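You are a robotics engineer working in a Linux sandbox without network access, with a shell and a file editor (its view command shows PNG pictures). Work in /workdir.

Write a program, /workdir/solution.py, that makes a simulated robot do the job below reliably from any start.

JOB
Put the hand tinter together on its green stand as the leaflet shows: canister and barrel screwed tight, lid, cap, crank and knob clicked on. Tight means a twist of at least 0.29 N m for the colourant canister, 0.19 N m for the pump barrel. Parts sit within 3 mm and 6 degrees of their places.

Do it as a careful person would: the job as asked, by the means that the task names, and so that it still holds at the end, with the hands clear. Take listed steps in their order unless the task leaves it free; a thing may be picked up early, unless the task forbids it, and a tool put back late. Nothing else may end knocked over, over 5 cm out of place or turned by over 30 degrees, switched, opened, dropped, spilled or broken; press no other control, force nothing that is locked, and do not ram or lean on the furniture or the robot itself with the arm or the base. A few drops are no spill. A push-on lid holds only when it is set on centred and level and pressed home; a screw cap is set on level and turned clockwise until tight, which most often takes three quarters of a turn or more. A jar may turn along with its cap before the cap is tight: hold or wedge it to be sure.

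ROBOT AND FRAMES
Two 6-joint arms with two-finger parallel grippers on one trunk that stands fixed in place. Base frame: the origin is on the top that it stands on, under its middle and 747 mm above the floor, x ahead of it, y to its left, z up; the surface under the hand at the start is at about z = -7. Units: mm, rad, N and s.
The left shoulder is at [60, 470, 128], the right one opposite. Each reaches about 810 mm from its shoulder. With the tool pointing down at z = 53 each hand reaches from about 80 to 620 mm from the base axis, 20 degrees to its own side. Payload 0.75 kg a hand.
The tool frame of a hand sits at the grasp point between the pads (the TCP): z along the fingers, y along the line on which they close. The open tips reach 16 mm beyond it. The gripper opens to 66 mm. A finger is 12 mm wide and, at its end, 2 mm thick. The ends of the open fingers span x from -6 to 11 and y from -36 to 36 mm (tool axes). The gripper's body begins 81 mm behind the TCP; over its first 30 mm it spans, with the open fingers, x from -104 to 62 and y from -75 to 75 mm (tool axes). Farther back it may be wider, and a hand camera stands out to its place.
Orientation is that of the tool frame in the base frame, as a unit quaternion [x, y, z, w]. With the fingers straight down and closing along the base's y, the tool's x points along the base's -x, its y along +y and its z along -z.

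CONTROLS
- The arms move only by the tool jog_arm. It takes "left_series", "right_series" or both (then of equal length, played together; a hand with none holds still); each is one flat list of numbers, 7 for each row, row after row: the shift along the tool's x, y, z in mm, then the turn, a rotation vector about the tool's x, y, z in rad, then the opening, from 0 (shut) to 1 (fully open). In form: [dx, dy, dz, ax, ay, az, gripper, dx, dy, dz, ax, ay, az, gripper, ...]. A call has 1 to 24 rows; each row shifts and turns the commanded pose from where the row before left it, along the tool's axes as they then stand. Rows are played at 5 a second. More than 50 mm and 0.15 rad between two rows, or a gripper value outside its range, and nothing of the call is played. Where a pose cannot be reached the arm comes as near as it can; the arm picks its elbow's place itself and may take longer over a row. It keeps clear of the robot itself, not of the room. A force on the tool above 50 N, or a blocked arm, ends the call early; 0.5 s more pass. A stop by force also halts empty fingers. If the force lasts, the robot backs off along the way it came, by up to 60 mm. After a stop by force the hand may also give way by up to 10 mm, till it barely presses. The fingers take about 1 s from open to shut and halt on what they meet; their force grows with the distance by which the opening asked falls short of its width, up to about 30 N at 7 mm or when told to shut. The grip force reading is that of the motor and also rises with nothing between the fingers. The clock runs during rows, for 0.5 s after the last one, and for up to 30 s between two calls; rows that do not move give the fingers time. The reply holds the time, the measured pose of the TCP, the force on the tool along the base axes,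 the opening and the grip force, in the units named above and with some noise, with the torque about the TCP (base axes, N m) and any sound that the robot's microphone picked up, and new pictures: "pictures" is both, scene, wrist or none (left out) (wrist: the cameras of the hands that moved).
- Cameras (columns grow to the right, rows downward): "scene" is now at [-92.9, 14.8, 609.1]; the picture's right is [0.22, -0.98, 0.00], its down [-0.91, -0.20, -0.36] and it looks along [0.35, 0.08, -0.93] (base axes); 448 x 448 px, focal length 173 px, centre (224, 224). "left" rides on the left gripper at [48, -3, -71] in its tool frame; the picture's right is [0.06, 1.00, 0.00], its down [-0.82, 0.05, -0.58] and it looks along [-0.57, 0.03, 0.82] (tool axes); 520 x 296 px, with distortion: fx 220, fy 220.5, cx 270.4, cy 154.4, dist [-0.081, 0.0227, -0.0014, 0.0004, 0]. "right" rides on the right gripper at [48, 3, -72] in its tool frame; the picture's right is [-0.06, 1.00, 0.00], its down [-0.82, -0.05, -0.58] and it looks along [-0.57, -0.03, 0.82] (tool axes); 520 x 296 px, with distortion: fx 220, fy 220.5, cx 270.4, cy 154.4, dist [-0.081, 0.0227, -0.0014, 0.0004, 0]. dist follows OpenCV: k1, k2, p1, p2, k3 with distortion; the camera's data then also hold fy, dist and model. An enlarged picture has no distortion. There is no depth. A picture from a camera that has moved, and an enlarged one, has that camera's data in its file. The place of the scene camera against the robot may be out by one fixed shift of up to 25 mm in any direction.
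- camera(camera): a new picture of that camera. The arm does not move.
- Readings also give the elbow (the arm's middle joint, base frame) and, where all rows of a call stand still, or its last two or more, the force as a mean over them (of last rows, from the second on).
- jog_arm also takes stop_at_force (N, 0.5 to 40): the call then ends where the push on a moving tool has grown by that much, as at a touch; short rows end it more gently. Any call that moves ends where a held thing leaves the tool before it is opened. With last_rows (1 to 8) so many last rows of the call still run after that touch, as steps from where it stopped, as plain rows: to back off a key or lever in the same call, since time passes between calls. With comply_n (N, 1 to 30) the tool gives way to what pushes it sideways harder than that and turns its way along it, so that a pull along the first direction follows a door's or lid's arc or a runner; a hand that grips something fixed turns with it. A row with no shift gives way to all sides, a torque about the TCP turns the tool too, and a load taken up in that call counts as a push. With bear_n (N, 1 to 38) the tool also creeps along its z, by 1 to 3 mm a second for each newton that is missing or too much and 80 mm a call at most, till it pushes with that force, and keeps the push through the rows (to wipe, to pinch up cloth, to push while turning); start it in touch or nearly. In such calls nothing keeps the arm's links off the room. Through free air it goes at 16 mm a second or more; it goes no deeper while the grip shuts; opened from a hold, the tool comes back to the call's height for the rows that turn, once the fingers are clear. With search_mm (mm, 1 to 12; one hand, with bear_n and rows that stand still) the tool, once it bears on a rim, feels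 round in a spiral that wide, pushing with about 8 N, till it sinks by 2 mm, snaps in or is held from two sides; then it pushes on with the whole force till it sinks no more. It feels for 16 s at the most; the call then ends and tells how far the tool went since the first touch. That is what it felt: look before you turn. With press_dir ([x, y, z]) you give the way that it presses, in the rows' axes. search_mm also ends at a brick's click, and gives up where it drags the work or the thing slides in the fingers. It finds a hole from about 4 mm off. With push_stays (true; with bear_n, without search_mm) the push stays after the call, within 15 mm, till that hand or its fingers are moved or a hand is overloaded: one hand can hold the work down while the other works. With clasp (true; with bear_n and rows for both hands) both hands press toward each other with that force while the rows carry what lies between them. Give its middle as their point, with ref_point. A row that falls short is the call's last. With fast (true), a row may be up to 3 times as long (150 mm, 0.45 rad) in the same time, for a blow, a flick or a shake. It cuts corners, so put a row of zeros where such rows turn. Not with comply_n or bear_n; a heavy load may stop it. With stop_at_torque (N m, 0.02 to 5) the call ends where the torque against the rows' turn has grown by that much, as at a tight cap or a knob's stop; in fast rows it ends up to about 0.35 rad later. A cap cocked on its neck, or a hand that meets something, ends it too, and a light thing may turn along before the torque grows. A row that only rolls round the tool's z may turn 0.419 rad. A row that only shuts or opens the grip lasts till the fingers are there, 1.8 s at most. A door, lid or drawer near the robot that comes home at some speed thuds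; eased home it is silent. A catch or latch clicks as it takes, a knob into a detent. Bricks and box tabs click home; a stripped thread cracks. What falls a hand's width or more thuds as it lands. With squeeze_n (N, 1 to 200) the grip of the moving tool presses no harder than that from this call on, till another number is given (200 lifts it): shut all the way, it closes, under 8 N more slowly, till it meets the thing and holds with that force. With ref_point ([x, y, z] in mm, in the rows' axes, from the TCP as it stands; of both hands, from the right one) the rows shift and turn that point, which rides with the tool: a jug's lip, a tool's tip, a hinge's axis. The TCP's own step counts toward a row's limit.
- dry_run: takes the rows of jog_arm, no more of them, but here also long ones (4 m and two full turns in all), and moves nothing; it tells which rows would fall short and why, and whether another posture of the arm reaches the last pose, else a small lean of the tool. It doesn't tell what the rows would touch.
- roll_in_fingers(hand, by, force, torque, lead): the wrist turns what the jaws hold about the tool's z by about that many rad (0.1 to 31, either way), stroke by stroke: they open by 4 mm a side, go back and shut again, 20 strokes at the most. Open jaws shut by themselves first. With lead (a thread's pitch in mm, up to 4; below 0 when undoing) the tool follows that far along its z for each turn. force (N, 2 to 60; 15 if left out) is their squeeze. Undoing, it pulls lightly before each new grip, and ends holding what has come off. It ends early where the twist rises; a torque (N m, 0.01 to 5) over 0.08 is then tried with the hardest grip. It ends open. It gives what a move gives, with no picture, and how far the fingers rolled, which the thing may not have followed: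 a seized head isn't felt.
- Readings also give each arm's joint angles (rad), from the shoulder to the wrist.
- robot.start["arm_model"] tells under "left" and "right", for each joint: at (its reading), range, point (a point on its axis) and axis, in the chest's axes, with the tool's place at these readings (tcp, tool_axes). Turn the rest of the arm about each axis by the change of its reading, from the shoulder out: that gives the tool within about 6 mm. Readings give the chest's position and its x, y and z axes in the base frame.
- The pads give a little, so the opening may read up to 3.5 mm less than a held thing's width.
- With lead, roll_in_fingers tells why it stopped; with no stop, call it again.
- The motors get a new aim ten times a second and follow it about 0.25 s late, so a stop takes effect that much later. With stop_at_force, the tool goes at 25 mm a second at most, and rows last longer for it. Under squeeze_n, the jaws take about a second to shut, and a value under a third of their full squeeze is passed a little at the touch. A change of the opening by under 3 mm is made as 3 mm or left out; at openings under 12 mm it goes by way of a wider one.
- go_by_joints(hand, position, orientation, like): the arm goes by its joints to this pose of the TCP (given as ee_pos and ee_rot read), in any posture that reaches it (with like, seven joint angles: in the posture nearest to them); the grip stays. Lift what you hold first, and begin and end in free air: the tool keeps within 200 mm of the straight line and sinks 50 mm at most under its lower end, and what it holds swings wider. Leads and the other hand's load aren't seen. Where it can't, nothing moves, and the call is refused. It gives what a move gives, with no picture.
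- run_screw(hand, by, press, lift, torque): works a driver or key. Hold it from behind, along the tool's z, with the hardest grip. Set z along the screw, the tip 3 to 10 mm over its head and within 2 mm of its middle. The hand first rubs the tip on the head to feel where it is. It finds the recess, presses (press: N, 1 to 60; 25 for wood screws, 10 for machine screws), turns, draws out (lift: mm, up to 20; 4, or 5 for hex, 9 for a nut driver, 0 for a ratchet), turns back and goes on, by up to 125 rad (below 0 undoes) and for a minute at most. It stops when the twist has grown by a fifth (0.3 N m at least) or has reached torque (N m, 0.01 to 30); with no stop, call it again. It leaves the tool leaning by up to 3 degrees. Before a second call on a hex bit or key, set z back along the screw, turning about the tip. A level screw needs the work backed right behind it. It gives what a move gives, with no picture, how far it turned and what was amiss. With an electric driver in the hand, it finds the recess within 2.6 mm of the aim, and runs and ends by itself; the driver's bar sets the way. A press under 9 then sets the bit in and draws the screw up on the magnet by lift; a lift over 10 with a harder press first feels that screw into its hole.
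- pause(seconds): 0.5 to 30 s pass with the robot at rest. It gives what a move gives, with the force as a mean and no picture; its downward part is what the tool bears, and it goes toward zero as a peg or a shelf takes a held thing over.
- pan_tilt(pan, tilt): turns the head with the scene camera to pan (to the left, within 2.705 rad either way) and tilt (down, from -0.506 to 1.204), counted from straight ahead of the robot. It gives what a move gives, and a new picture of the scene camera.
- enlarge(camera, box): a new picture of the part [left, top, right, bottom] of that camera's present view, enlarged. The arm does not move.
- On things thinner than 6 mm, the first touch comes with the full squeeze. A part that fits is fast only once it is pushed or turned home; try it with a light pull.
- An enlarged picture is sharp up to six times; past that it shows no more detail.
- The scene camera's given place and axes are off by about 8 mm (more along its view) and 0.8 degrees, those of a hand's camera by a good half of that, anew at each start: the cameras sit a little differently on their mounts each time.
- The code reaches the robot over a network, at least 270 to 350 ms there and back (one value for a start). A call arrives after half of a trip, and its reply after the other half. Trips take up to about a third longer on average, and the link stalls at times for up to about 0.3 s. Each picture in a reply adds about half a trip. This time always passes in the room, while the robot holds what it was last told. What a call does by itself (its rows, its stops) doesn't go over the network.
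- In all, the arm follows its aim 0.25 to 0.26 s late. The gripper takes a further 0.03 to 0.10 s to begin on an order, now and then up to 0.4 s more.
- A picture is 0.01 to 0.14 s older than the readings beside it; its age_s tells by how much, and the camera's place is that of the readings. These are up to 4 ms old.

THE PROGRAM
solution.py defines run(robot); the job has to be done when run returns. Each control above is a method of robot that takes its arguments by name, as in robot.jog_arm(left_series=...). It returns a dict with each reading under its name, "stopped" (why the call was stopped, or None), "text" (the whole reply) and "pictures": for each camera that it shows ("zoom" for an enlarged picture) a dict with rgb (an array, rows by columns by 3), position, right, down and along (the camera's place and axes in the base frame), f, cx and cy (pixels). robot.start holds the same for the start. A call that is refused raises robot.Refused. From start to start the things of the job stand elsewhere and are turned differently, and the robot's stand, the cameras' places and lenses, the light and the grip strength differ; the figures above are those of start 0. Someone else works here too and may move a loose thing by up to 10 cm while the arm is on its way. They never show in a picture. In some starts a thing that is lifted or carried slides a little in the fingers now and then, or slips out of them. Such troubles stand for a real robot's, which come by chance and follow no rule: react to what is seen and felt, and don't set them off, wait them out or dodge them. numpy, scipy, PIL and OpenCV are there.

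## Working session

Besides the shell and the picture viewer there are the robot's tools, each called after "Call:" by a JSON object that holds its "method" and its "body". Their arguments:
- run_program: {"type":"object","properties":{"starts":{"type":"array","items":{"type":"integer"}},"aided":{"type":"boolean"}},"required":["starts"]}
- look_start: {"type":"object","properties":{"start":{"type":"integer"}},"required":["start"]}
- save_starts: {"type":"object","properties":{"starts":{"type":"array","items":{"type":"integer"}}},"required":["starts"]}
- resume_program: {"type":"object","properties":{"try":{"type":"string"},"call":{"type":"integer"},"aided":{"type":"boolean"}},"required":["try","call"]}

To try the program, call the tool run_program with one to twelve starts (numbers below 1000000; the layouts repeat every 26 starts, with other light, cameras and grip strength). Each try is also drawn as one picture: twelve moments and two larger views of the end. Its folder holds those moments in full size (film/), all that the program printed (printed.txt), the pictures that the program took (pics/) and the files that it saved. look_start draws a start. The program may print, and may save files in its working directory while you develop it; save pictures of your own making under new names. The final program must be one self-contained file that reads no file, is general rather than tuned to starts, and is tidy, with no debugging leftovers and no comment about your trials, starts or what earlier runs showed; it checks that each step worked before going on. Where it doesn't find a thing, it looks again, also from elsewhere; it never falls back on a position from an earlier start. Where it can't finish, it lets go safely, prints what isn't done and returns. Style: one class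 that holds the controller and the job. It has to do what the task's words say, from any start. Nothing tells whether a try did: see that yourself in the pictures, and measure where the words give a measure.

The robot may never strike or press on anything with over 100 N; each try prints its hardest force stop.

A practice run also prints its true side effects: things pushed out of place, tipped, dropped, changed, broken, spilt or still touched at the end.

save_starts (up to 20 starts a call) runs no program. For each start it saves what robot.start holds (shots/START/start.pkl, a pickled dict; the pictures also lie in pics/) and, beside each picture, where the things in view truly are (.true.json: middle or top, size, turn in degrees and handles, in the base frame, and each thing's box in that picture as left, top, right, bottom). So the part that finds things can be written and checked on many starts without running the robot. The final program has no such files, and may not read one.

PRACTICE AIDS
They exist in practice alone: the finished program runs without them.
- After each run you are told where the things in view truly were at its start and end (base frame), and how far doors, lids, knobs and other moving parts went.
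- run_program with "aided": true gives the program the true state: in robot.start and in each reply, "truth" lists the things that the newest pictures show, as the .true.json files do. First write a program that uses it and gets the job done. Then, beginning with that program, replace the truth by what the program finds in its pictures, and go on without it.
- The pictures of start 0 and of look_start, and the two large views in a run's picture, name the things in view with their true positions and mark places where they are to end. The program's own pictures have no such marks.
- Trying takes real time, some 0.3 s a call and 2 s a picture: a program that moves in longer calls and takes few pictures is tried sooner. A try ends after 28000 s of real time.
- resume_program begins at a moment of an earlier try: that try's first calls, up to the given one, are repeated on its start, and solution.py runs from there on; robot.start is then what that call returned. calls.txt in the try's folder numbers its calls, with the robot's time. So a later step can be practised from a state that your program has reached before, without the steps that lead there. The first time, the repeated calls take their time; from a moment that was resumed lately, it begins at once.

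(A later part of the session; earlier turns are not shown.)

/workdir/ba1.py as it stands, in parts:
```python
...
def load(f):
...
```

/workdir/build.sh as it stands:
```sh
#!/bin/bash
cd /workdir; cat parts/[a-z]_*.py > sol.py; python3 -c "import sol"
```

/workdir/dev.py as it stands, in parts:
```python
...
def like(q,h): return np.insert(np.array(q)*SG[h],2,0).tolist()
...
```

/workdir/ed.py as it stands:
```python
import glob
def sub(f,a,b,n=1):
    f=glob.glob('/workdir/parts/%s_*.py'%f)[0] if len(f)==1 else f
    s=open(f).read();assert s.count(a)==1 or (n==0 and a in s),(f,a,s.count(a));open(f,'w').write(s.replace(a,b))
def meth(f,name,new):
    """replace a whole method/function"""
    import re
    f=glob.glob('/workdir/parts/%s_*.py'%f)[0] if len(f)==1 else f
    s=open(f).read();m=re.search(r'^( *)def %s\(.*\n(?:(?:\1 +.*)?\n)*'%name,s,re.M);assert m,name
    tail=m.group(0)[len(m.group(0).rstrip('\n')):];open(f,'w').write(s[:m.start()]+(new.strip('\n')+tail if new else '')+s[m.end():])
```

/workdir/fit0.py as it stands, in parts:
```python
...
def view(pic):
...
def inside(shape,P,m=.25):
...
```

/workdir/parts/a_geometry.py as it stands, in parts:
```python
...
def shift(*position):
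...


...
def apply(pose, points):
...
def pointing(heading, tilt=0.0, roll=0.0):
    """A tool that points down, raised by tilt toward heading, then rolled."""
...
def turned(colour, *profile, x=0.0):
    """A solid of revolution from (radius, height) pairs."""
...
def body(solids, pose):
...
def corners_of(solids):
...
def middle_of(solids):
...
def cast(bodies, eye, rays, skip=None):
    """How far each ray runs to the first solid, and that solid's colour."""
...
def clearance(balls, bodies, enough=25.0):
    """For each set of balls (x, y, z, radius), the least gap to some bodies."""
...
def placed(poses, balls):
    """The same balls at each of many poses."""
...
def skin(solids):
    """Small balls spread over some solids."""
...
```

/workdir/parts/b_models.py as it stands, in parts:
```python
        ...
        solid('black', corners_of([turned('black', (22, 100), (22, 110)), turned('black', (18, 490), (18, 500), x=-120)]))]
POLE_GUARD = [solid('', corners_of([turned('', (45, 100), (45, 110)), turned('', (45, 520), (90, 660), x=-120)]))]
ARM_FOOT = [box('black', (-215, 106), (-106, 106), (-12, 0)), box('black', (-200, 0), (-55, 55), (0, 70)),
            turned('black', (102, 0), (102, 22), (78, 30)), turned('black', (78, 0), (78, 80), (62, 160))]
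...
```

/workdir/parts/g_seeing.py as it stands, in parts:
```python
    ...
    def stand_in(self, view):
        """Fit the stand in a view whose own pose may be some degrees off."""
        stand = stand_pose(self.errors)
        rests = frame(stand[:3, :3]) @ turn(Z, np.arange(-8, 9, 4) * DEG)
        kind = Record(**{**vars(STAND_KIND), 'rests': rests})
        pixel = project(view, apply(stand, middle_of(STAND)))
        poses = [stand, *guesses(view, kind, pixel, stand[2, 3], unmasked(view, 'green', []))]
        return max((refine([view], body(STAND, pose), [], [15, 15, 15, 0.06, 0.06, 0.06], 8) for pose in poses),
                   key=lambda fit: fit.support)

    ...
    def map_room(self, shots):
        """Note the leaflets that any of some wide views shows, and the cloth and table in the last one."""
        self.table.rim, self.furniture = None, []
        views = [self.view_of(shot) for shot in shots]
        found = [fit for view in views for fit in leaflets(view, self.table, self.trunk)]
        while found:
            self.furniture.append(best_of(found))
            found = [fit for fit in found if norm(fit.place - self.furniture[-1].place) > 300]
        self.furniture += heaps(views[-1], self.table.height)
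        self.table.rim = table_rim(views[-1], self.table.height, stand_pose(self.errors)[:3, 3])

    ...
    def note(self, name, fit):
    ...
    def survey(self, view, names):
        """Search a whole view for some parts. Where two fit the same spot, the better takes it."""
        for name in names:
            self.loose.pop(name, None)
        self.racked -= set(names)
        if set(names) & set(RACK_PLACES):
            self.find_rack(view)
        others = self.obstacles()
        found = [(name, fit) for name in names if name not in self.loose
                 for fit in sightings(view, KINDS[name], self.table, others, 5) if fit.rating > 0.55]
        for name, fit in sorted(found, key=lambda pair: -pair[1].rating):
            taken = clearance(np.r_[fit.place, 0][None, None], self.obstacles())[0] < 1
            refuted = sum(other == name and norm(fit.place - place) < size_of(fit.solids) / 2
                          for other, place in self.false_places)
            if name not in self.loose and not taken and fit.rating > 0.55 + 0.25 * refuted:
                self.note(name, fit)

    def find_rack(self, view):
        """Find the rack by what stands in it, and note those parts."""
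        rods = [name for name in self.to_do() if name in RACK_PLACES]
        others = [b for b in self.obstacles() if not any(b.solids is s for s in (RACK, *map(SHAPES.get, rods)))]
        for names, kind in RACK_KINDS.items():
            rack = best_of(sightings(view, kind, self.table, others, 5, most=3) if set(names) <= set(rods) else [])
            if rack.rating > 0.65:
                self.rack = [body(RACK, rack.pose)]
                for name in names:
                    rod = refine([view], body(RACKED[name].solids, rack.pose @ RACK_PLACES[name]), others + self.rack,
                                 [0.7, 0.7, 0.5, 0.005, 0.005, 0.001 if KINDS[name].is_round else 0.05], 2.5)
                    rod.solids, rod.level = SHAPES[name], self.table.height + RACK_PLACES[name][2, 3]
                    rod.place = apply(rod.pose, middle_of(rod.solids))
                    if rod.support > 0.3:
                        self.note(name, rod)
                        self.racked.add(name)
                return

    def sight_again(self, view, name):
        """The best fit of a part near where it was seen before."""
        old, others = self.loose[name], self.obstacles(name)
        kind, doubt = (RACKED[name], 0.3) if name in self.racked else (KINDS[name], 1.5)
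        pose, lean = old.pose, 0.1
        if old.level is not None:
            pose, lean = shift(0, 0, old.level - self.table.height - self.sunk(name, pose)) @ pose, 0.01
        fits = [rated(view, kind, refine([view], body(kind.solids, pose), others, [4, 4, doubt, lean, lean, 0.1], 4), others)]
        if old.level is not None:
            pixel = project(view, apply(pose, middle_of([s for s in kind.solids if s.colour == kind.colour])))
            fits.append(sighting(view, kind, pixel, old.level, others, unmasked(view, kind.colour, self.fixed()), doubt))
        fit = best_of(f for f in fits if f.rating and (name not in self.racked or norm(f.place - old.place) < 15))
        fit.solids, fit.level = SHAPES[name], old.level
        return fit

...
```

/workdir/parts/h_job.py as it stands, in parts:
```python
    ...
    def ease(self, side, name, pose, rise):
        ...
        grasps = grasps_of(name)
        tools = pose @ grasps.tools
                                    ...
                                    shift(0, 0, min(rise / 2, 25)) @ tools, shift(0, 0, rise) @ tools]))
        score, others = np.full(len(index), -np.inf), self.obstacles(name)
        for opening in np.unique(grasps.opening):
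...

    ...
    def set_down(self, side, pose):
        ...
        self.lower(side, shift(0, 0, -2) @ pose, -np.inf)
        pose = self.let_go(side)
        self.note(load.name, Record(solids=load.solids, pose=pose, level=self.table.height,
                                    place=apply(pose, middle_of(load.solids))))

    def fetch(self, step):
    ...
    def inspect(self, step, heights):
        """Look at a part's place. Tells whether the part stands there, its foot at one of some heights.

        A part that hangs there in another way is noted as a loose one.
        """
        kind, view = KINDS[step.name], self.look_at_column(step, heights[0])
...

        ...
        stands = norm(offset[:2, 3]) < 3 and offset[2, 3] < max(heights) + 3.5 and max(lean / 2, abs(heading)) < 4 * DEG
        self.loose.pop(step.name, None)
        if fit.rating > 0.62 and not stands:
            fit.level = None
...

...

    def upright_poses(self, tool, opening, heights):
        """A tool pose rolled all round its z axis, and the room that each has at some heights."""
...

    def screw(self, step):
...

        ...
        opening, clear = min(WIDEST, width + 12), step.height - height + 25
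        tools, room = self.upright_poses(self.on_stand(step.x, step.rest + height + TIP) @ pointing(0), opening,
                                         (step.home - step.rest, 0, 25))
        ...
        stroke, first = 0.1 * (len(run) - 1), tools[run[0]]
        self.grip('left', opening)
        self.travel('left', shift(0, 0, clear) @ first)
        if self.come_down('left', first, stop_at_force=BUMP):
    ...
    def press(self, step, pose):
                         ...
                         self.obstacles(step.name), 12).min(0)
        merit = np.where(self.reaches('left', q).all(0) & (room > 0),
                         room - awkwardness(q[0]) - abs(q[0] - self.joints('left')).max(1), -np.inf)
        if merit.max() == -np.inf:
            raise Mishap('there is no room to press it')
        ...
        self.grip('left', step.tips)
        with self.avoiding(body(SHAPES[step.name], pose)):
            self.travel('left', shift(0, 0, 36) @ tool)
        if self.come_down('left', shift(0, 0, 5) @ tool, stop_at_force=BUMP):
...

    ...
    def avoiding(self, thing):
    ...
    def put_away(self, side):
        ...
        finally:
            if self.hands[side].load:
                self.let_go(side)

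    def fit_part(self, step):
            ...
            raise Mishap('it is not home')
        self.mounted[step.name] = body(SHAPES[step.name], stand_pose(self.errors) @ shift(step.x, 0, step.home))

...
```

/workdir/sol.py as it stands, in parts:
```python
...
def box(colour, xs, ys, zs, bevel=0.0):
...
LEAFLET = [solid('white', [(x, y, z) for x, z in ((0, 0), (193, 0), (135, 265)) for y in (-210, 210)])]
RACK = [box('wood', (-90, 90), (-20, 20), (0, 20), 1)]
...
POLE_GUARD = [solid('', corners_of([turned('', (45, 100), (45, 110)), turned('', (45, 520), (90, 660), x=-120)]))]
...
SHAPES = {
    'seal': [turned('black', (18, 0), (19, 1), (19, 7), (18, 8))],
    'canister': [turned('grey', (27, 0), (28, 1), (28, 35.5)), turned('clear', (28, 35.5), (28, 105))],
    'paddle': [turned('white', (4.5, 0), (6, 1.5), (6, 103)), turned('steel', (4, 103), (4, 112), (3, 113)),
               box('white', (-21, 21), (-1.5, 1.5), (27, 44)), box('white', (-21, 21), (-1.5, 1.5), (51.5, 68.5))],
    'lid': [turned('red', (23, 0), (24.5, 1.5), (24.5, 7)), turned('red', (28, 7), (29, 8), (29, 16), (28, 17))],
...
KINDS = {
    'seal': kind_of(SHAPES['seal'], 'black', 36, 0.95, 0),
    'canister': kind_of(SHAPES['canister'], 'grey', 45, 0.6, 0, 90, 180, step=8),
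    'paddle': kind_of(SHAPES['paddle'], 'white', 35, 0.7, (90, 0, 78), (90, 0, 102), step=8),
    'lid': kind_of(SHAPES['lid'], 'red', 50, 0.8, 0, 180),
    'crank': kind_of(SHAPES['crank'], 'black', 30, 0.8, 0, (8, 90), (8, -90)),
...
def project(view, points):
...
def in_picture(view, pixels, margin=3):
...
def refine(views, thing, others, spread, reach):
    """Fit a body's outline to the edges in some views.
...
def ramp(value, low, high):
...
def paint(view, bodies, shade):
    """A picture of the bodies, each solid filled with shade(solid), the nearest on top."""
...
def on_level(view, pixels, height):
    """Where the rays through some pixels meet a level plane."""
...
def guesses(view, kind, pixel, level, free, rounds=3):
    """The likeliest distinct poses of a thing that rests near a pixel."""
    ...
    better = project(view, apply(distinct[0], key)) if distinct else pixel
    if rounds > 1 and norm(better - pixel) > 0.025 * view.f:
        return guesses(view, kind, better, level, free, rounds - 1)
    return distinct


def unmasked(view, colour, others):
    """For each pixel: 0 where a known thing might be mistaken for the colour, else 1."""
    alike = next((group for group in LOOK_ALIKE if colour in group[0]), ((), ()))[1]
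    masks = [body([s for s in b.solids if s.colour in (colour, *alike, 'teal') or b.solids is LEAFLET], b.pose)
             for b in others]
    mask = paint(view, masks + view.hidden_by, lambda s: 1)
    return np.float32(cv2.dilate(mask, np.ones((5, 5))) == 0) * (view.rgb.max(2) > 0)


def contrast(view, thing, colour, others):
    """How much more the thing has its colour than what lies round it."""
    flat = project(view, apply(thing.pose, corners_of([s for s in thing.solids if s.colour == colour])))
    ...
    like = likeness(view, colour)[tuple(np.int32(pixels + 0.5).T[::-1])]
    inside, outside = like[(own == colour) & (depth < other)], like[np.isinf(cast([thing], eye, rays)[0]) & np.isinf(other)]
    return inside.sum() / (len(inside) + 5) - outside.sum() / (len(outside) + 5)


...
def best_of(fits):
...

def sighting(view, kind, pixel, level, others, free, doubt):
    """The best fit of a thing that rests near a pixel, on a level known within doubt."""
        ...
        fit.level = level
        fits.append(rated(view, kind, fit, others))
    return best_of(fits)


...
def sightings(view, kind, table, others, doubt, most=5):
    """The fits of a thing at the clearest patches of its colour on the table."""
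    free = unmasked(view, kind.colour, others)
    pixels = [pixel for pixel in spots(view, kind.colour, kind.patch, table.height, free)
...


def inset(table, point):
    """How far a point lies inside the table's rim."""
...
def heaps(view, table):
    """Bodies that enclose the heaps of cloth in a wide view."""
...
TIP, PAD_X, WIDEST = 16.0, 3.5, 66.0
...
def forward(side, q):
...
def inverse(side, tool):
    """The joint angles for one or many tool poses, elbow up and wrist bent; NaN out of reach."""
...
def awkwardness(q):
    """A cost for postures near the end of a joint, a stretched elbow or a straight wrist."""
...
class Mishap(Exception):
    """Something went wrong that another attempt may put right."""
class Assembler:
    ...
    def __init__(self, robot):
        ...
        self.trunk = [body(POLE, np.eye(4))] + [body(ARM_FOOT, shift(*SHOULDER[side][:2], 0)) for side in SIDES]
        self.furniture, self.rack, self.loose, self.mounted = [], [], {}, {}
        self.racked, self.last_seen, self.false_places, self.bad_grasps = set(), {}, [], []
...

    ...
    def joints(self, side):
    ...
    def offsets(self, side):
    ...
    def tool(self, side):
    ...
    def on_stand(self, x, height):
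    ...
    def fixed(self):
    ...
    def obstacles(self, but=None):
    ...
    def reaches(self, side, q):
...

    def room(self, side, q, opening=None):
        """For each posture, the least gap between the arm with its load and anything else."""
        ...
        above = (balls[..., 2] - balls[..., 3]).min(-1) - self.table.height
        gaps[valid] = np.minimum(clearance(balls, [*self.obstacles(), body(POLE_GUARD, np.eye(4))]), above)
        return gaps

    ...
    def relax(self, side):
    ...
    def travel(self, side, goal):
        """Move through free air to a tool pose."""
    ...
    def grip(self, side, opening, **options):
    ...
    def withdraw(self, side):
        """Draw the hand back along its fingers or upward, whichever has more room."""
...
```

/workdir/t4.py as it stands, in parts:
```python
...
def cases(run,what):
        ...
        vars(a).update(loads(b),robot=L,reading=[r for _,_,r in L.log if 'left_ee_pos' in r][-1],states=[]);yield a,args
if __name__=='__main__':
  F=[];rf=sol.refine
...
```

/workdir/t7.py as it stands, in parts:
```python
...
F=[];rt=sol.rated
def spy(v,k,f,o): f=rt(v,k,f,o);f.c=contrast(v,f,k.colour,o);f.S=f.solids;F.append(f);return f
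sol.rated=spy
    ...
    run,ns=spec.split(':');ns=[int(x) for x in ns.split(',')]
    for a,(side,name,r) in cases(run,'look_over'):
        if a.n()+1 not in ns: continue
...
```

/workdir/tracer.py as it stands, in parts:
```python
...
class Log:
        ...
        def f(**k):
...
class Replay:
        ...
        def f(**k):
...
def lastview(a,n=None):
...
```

View /tmp/m.jpg

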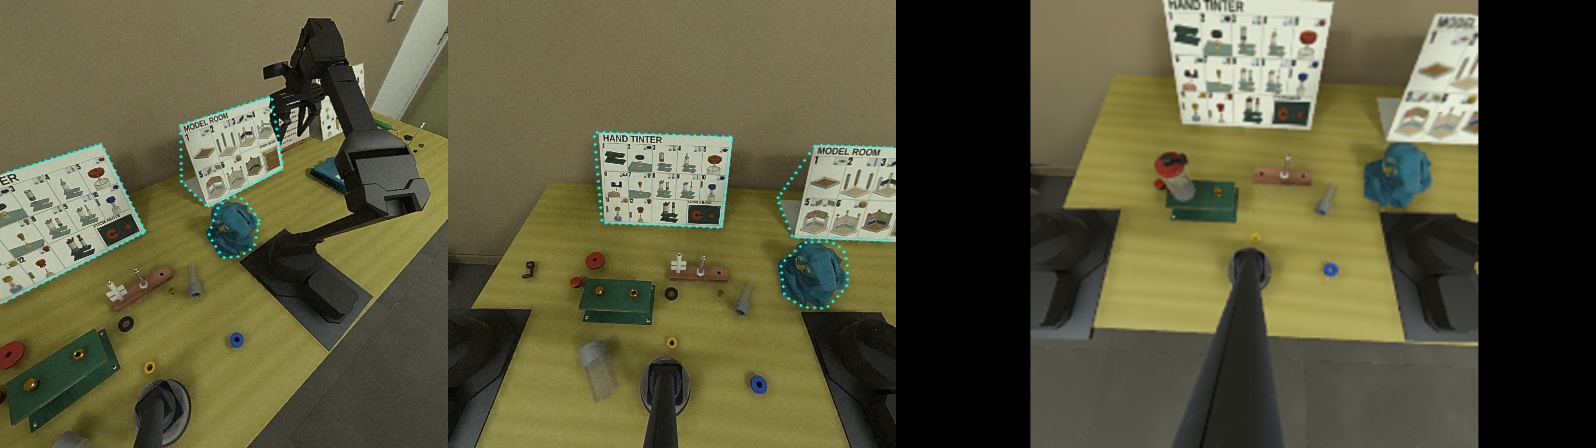

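```bash
cd /workdir && cat > /tmp/e5.py <<'E'
from ed import *
sub('d',"""    inside, outside = like[(own == colour) & (depth < other)], like[np.isinf(cast([thing], eye, rays)[0]) & np.isinf(other)]
    return inside.sum() / (len(inside) + 5) - outside.sum() / (len(outside) + 5)
""","""    first = cast([thing], eye, rays)[1]
    through, direct, outside = (like[where].sum() / (where.sum() + 5) for where in (
        (own == colour) & (depth < other + 3), (first == colour) & (depth < other + 3), (first == '') & np.isinf(other)))
    return max(through, direct) - outside
""")
meth('d','rated','''
def rated(view, kind, fit, others, expected=None):
    """The fit, with its middle and a rating that is near 1 where the thing truly is.

    Near the place where it is expected its colour counts less. Upside down is less likely.
    """
    fit.place = apply(fit.pose, middle_of(fit.solids))
    needed = (-0.3, 0.4) if expected is not None and norm(fit.place - expected) < 25 else (0, 0.65)
    fit.rating = ((fit.support + fit.all_round) / 2 / kind.usual * ramp(contrast(view, fit, kind.colour, others), *needed)
                  * ramp(fit.shown, 0.1, 0.5) * (0.88 if fit.pose[2, 2] < -0.9 else 1))
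    return fit
''')
sub('d',"def sighting(view, kind, pixel, level, others, free, doubt):","def sighting(view, kind, pixel, level, others, free, doubt, expected=None):")
sub('d',"fits.append(rated(view, kind, fit, others))","fits.append(rated(view, kind, fit, others, expected))")
sub('d',"""def unmasked(view, colour, others):
    \"\"\"For each pixel: 0 where a known thing might be mistaken for the colour, else 1.\"\"\"
""","""def unmasked(view, colour, others, table):
    \"\"\"For each pixel: 0 beyond the table and where a known thing might be mistaken for the colour, else 1.\"\"\"
""")
sub('d',"""    mask = paint(view, masks + view.hidden_by, lambda s: 1)
""","""    mask = paint(view, masks + view.hidden_by, lambda s: 1)
    if table.rim is not None:
        grid = np.stack(np.meshgrid(*np.linspace(0, view.size, 60).T), -1).reshape(-1, 2)
        beyond = [inset(table, point) < -30 for point in on_level(view, grid, min(table.height + 20, view.pose[2, 3] - 5))]
        mask |= cv2.resize(np.uint8(beyond).reshape(60, 60), view.size.tolist())
""")
sub('d',"free = unmasked(view, kind.colour, others)","free = unmasked(view, kind.colour, others, table)")
sub('d',"""    if rounds > 1 and norm(better - pixel) > 0.025 * view.f:
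        return guesses(view, kind, better, level, free, rounds - 1)""","""    if rounds > 1 and norm(better - pixel) > 0.025 * view.f and in_picture(view, better):
        return guesses(view, kind, better, level, free, rounds - 1)""")
sub('g',"unmasked(view, 'green', [])","unmasked(view, 'green', [], self.table)")
s=open('parts/g_seeing.py').read()
a=s.index("        fits = [rated(view, kind, refine([view], body(kind.solids, pose), others, [4, 4, doubt");b=s.index("        fit = best_of(f for f in fits if f.rating")
s=s[:a]+'''        fits = [refine([view], body(kind.solids, shift(*4.5 * way) @ pose), others, [4, 4, doubt, lean, lean, 0.1], 4)
                for way in (0 * X, X, Y, -X, -Y)]
        fits = [rated(view, kind, fit, others, old.place) for fit in fits]
        if old.level is not None:
            pixel = project(view, apply(pose, middle_of([s for s in kind.solids if s.colour == kind.colour])))
            free = unmasked(view, kind.colour, self.fixed(), self.table)
            fits.append(sighting(view, kind, pixel, old.level, others, free, doubt, old.place))
'''+s[b:]
open('parts/g_seeing.py','w').write(s)
sub('g',"""            taken = clearance(np.r_[fit.place, 0][None, None], self.obstacles())[0] < 1
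""","""            taken = (clearance(np.r_[fit.place, 0][None, None], self.obstacles())[0] < 1
                     or clearance(placed(fit.pose[None], skin(fit.solids)), self.fixed())[0] < -8)
""")
sub('g',"self.rack = [body(RACK, rack.pose)]","rack.pose[2, 3] = self.table.height\n                self.rack = [body(RACK, rack.pose)]")
sub('g',"sightings(view, kind, self.table, others, 5, most=3)","sightings(view, kind, self.table, others, 1, most=3)")
sub('g',"sightings(view, KINDS[name], self.table, others, 5)","sightings(view, KINDS[name], self.table, others, 2.5)")
sub('g',"""        self.furniture += heaps(""","""        wall = max([600] + [apply(fit.pose, corners_of(LEAFLET))[:, 0].max() - 20 for fit in self.furniture])
        self.limits = [body(POLE_GUARD, np.eye(4)), body(WALL, shift(min(wall, 680), 0, 0))]
        self.furniture += heaps(""")
sub('g',"""Note the leaflets that any of some wide views shows, and the cloth and table in the last one.""","""Note the leaflets in some wide views, the wall behind them, and the cloth and table in the last view.""")
sub('b',"ARM_FOOT = [","WALL = [box('', (0, 500), (-1500, 1500), (-100, 1200))]\nARM_FOOT = [")
sub('b',"turned('', (45, 100), (45, 110))","turned('', (45, 110), (45, 120))")
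sub('f',"self.furniture, self.rack, self.loose, self.mounted = [], [], {}, {}","self.furniture, self.limits, self.rack, self.loose, self.mounted = [], [], [], {}, {}")
sub('f',"[*self.obstacles(), body(POLE_GUARD, np.eye(4))]","self.obstacles(but) + self.limits")
sub('f',"def room(self, side, q, opening=None):","def room(self, side, q, opening=None, but=None):")
sub('h',"np.full(len(index), -np.inf), self.obstacles(name)","np.full(len(index), -np.inf), self.obstacles(name) + self.limits")
meth('h','upright_poses','''
    def free_sector(self, step, tool, opening):
        """The widest angle that the upright hand can roll through round a part, and the pose where that begins."""
        q = np.tile(inverse('left', tool), (59, 1))
        q[:, 5] = np.linspace(-2.9, 2.9, 59) + self.offsets('left')[5]
        tools = forward('left', q)
        room = np.min([self.room('left', inverse('left', shift(0, 0, height) @ tools), opening, step.name)
                       for height in (step.home - step.rest, 0, 25)], 0)
        runs = [list(run) for free, run in groupby(range(len(room)), lambda i: room[i] > 2) if free]
        run = max(runs, key=len, default=[])
        if len(run) < 3:
            raise Mishap('there is no room to turn it')
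        return 0.1 * (len(run) - 1), tools[run[0]]
''')
s=open('parts/h_job.py').read()
a=s.index("        tools, room = self.upright_poses(");b=s.index("        self.grip('left', opening)\n        self.travel('left', shift(0, 0, clear) @ first)")
s=s[:a]+"        stroke, first = self.free_sector(step, self.on_stand(step.x, step.rest + height + TIP) @ pointing(0), opening)\n"+s[b:]
open('parts/h_job.py','w').write(s)
meth('h','let_go','''
    def let_go(self, side, level=None):
        hand = self.hands[side]
        self.relax(side)
        load, hand.load = hand.load, None
        pose = self.tool(side) @ load.pose
        self.note(load.name, Record(solids=load.solids, pose=pose, level=level, place=apply(pose, middle_of(load.solids))))
        self.grip(side, load.opening)
        self.withdraw(side)
''')
sub('h',"""        pose = self.let_go(side)
        self.note(load.name, Record(solids=load.solids, pose=pose, level=self.table.height,
                                    place=apply(pose, middle_of(load.solids))))
""","""        self.let_go(side, self.table.height)
""")
sub('h',"""            if self.hands[side].load:
                self.let_go(side)""","""            if self.hands[side].load:
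                self.let_go(side, self.table.height)""")
sub('h',"""        if fit.rating > 0.62 and not stands:""","""        if fit.rating > 0.62:""")
sub('h',"""Tells whether the part stands there, its foot at one of some heights.

        A part that hangs there in another way is noted as a loose one.
        \"\"\"""","""Tells whether the part stands there, its foot at one of some heights.\"\"\"""")
sub('h',"""        with self.avoiding(body(SHAPES[step.name], pose)):
            self.travel('left', shift(0, 0, 36) @ tool)""","""        self.travel('left', shift(0, 0, 36) @ tool)""")
sub('h',"""        merit = np.where(self.reaches('left', q).all(0) & (room > 0),
                         room - awkwardness(q[0]) - abs(q[0] - self.joints('left')).max(1), -np.inf)
""","""        levelling = 50 * abs(tools[:, :3, 1] @ pose[:3, 2])
        merit = np.where(self.reaches('left', q).all(0) & (room > 0),
                         room + levelling - awkwardness(q[0]) - abs(q[0] - self.joints('left')).max(1), -np.inf)
""")
sub('h',"""        self.mounted[step.name] = body(SHAPES[step.name], stand_pose""","""        self.loose.pop(step.name, None)
        self.mounted[step.name] = body(SHAPES[step.name], stand_pose""")
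E
python3 /tmp/e5.py && ./build.sh && sed -i 's/def spy(v,k,f,o): f=rt(v,k,f,o)/def spy(v,k,f,o,e=None): f=rt(v,k,f,o,e)/' t7.py && cat > t8.py <<'E'
"""all re-sightings in some runs"""
from t4 import *
from multiprocessing import Pool
def job(run):
    cv2.setNumThreads(1);o=[]
    for a,(side,name,r) in cases(run,'look_over'):
        if a.rack: a.rack[0].pose[2,3]=a.table.height
        if name in a.racked: a.loose[name].level=a.table.height+4
        v=lastview(a,a.n()+1);f=a.sight_again(v,name);t=[t for t in a.robot.r.L[a.n()+1][2].get('truth',[]) if t['name']==NAMES[name]]
        d=norm(f.place-t[0]['centre']) if t and f.rating else 99;near=bool(t) and norm(a.loose[name].place-t[0]['centre'])<110
        o.append((name,near,'%s:%d'%(run.replace('_start','_'),a.n()+1),f.rating,d))
    return o
if __name__=='__main__':
    R=sum(Pool(2).map(job,[os.path.basename(r) for g in sys.argv[1:] for r in glob.glob('runs/'+g)]),[])
    for n in SHAPES:
        g=sorted(r[3] for r in R if r[0]==n and r[1] and r[4]<14)
        if g: print(n,len(g),'min/med %.2f %.2f'%(g[0],g[len(g)//2]),'| weak',['%s %.2f d%.0f'%r[2:] for r in R if r[0]==n and r[1] and (r[3]<.65 or r[4]>=14)][:6],'| false',['%s %.2f'%r[2:4] for r in R if r[0]==n and not r[1] and r[3]>.35][:6])
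E
python3 t8.py '039*' '037*'
```

```text
seal 30 min/med 0.84 1.03 | weak [] | false []
canister 24 min/med 0.58 1.03 | weak ['039_3:89 0.58 d4', '039_1:102 0.92 d64'] | false ['037_4:73 0.50']
paddle 25 min/med 0.86 1.11 | weak [] | false []
lid 20 min/med 1.05 1.17 | weak [] | false []
crank 28 min/med 0.74 0.97 | weak [] | false []
valve 16 min/med 0.70 0.96 | weak [] | false []
barrel 30 min/med 0.87 1.11 | weak ['039_8:432 0.16 d83'] | false ['039_8:463 0.41', '039_8:466 0.66', '039_8:469 0.55', '039_1:416 0.62', '039_1:423 0.36', '039_1:437 0.45']
plunger 47 min/med 0.33 1.18 | weak ['037_4:752 0.76 d18', '037_4:761 0.79 d18', '037_4:763 0.79 d18', '037_4:877 0.61 d2', '037_3:810 0.34 d4', '037_3:842 0.36 d4'] | false []
```

```bash
cd /workdir && ls && cat wrapper.py && cat build.sh && cat bad.sh tr.sh && wc -l parts/* sol.py
```

```text
__pycache__
ba0.py
ba1.py
ba2.py
bad.sh
build.sh
cal.pkl
cal0.py
cal1.py
cal2.py
cal3.py
cal4.py
cmdq.py
crank0.py
det0.py
det1.py
dev.py
dims0.py
dims1.py
ed.py
err0.py
err1.py
exp1.py
exp1a.py
fing.py
fing2.py
fit0.py
gt.pkl
gt.py
gt2.py
mech.py
mont.py
parts
pics
proto.py
rd.py
runs
shots
show_gt.py
sol.py
solution.py
start0
t1.py
t2.py
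t3.py
t4.py
t5.py
t6.py
t7.py
t8.py
tr.sh
tracer.py
vis.py
wrapper.py
import sys; sys.path.insert(0,'/workdir')
import tracer
def run(robot): tracer.go(robot)
#!/bin/bash
cd /workdir; cat parts/[a-z]_*.py > sol.py; python3 -c "import sol"
#!/bin/bash
# only the unusual lines
/workdir/tr.sh "$@" | grep -v -E "^ #.* FS| base |survey| room | plan (left|right) |settle [0-7] |STEP|look [a-z]* r(1\.|0\.[789])[0-9]* moved \[ ?-?[0-3]\.[0-9]? +-?[0-3]\.[0-9]? +-?[0-3]\.|inspect True|load r(1\.|0\.[89])[0-9]* sh[0-9.]* \[ ?-?0\.[0-9]? +-?0\.[0-9]? +-?[01]\.[0-9]? ?\] \[ ?-?[0-2]\.[0-9]? +-?[0-2]\.| lower .* ok |heard: snap" | awk '{if ($3=="take") {t=$0} else {if (t!="" && $0 !~ /^ /) print t; t=""; print}}' | cut -c1-140
#!/bin/bash
# tr.sh run from to
awk -v a=${2:-0} -v b=${3:-99999} '{if ($1 ~ /^[0-9]+$/) n=$1; else if ($1 ~ /^#[0-9]+$/) n=substr($1,2)+0; if (n>=a && n<=b) print}' /workdir/runs/$1/trace.txt | sed 's/the force on the tool changed by as much as was asked/FS/; s/the left tool went since the first touch/went/; s/  */ /g'| cut -c1-190
   183 parts/a_geometry.py
   100 parts/b_models.py
   146 parts/c_vision.py
   247 parts/d_search.py
   130 parts/e_arm.py
   299 parts/f_control.py
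   256 parts/g_seeing.py
   487 parts/h_job.py
  1848 sol.py
  3696 total
```

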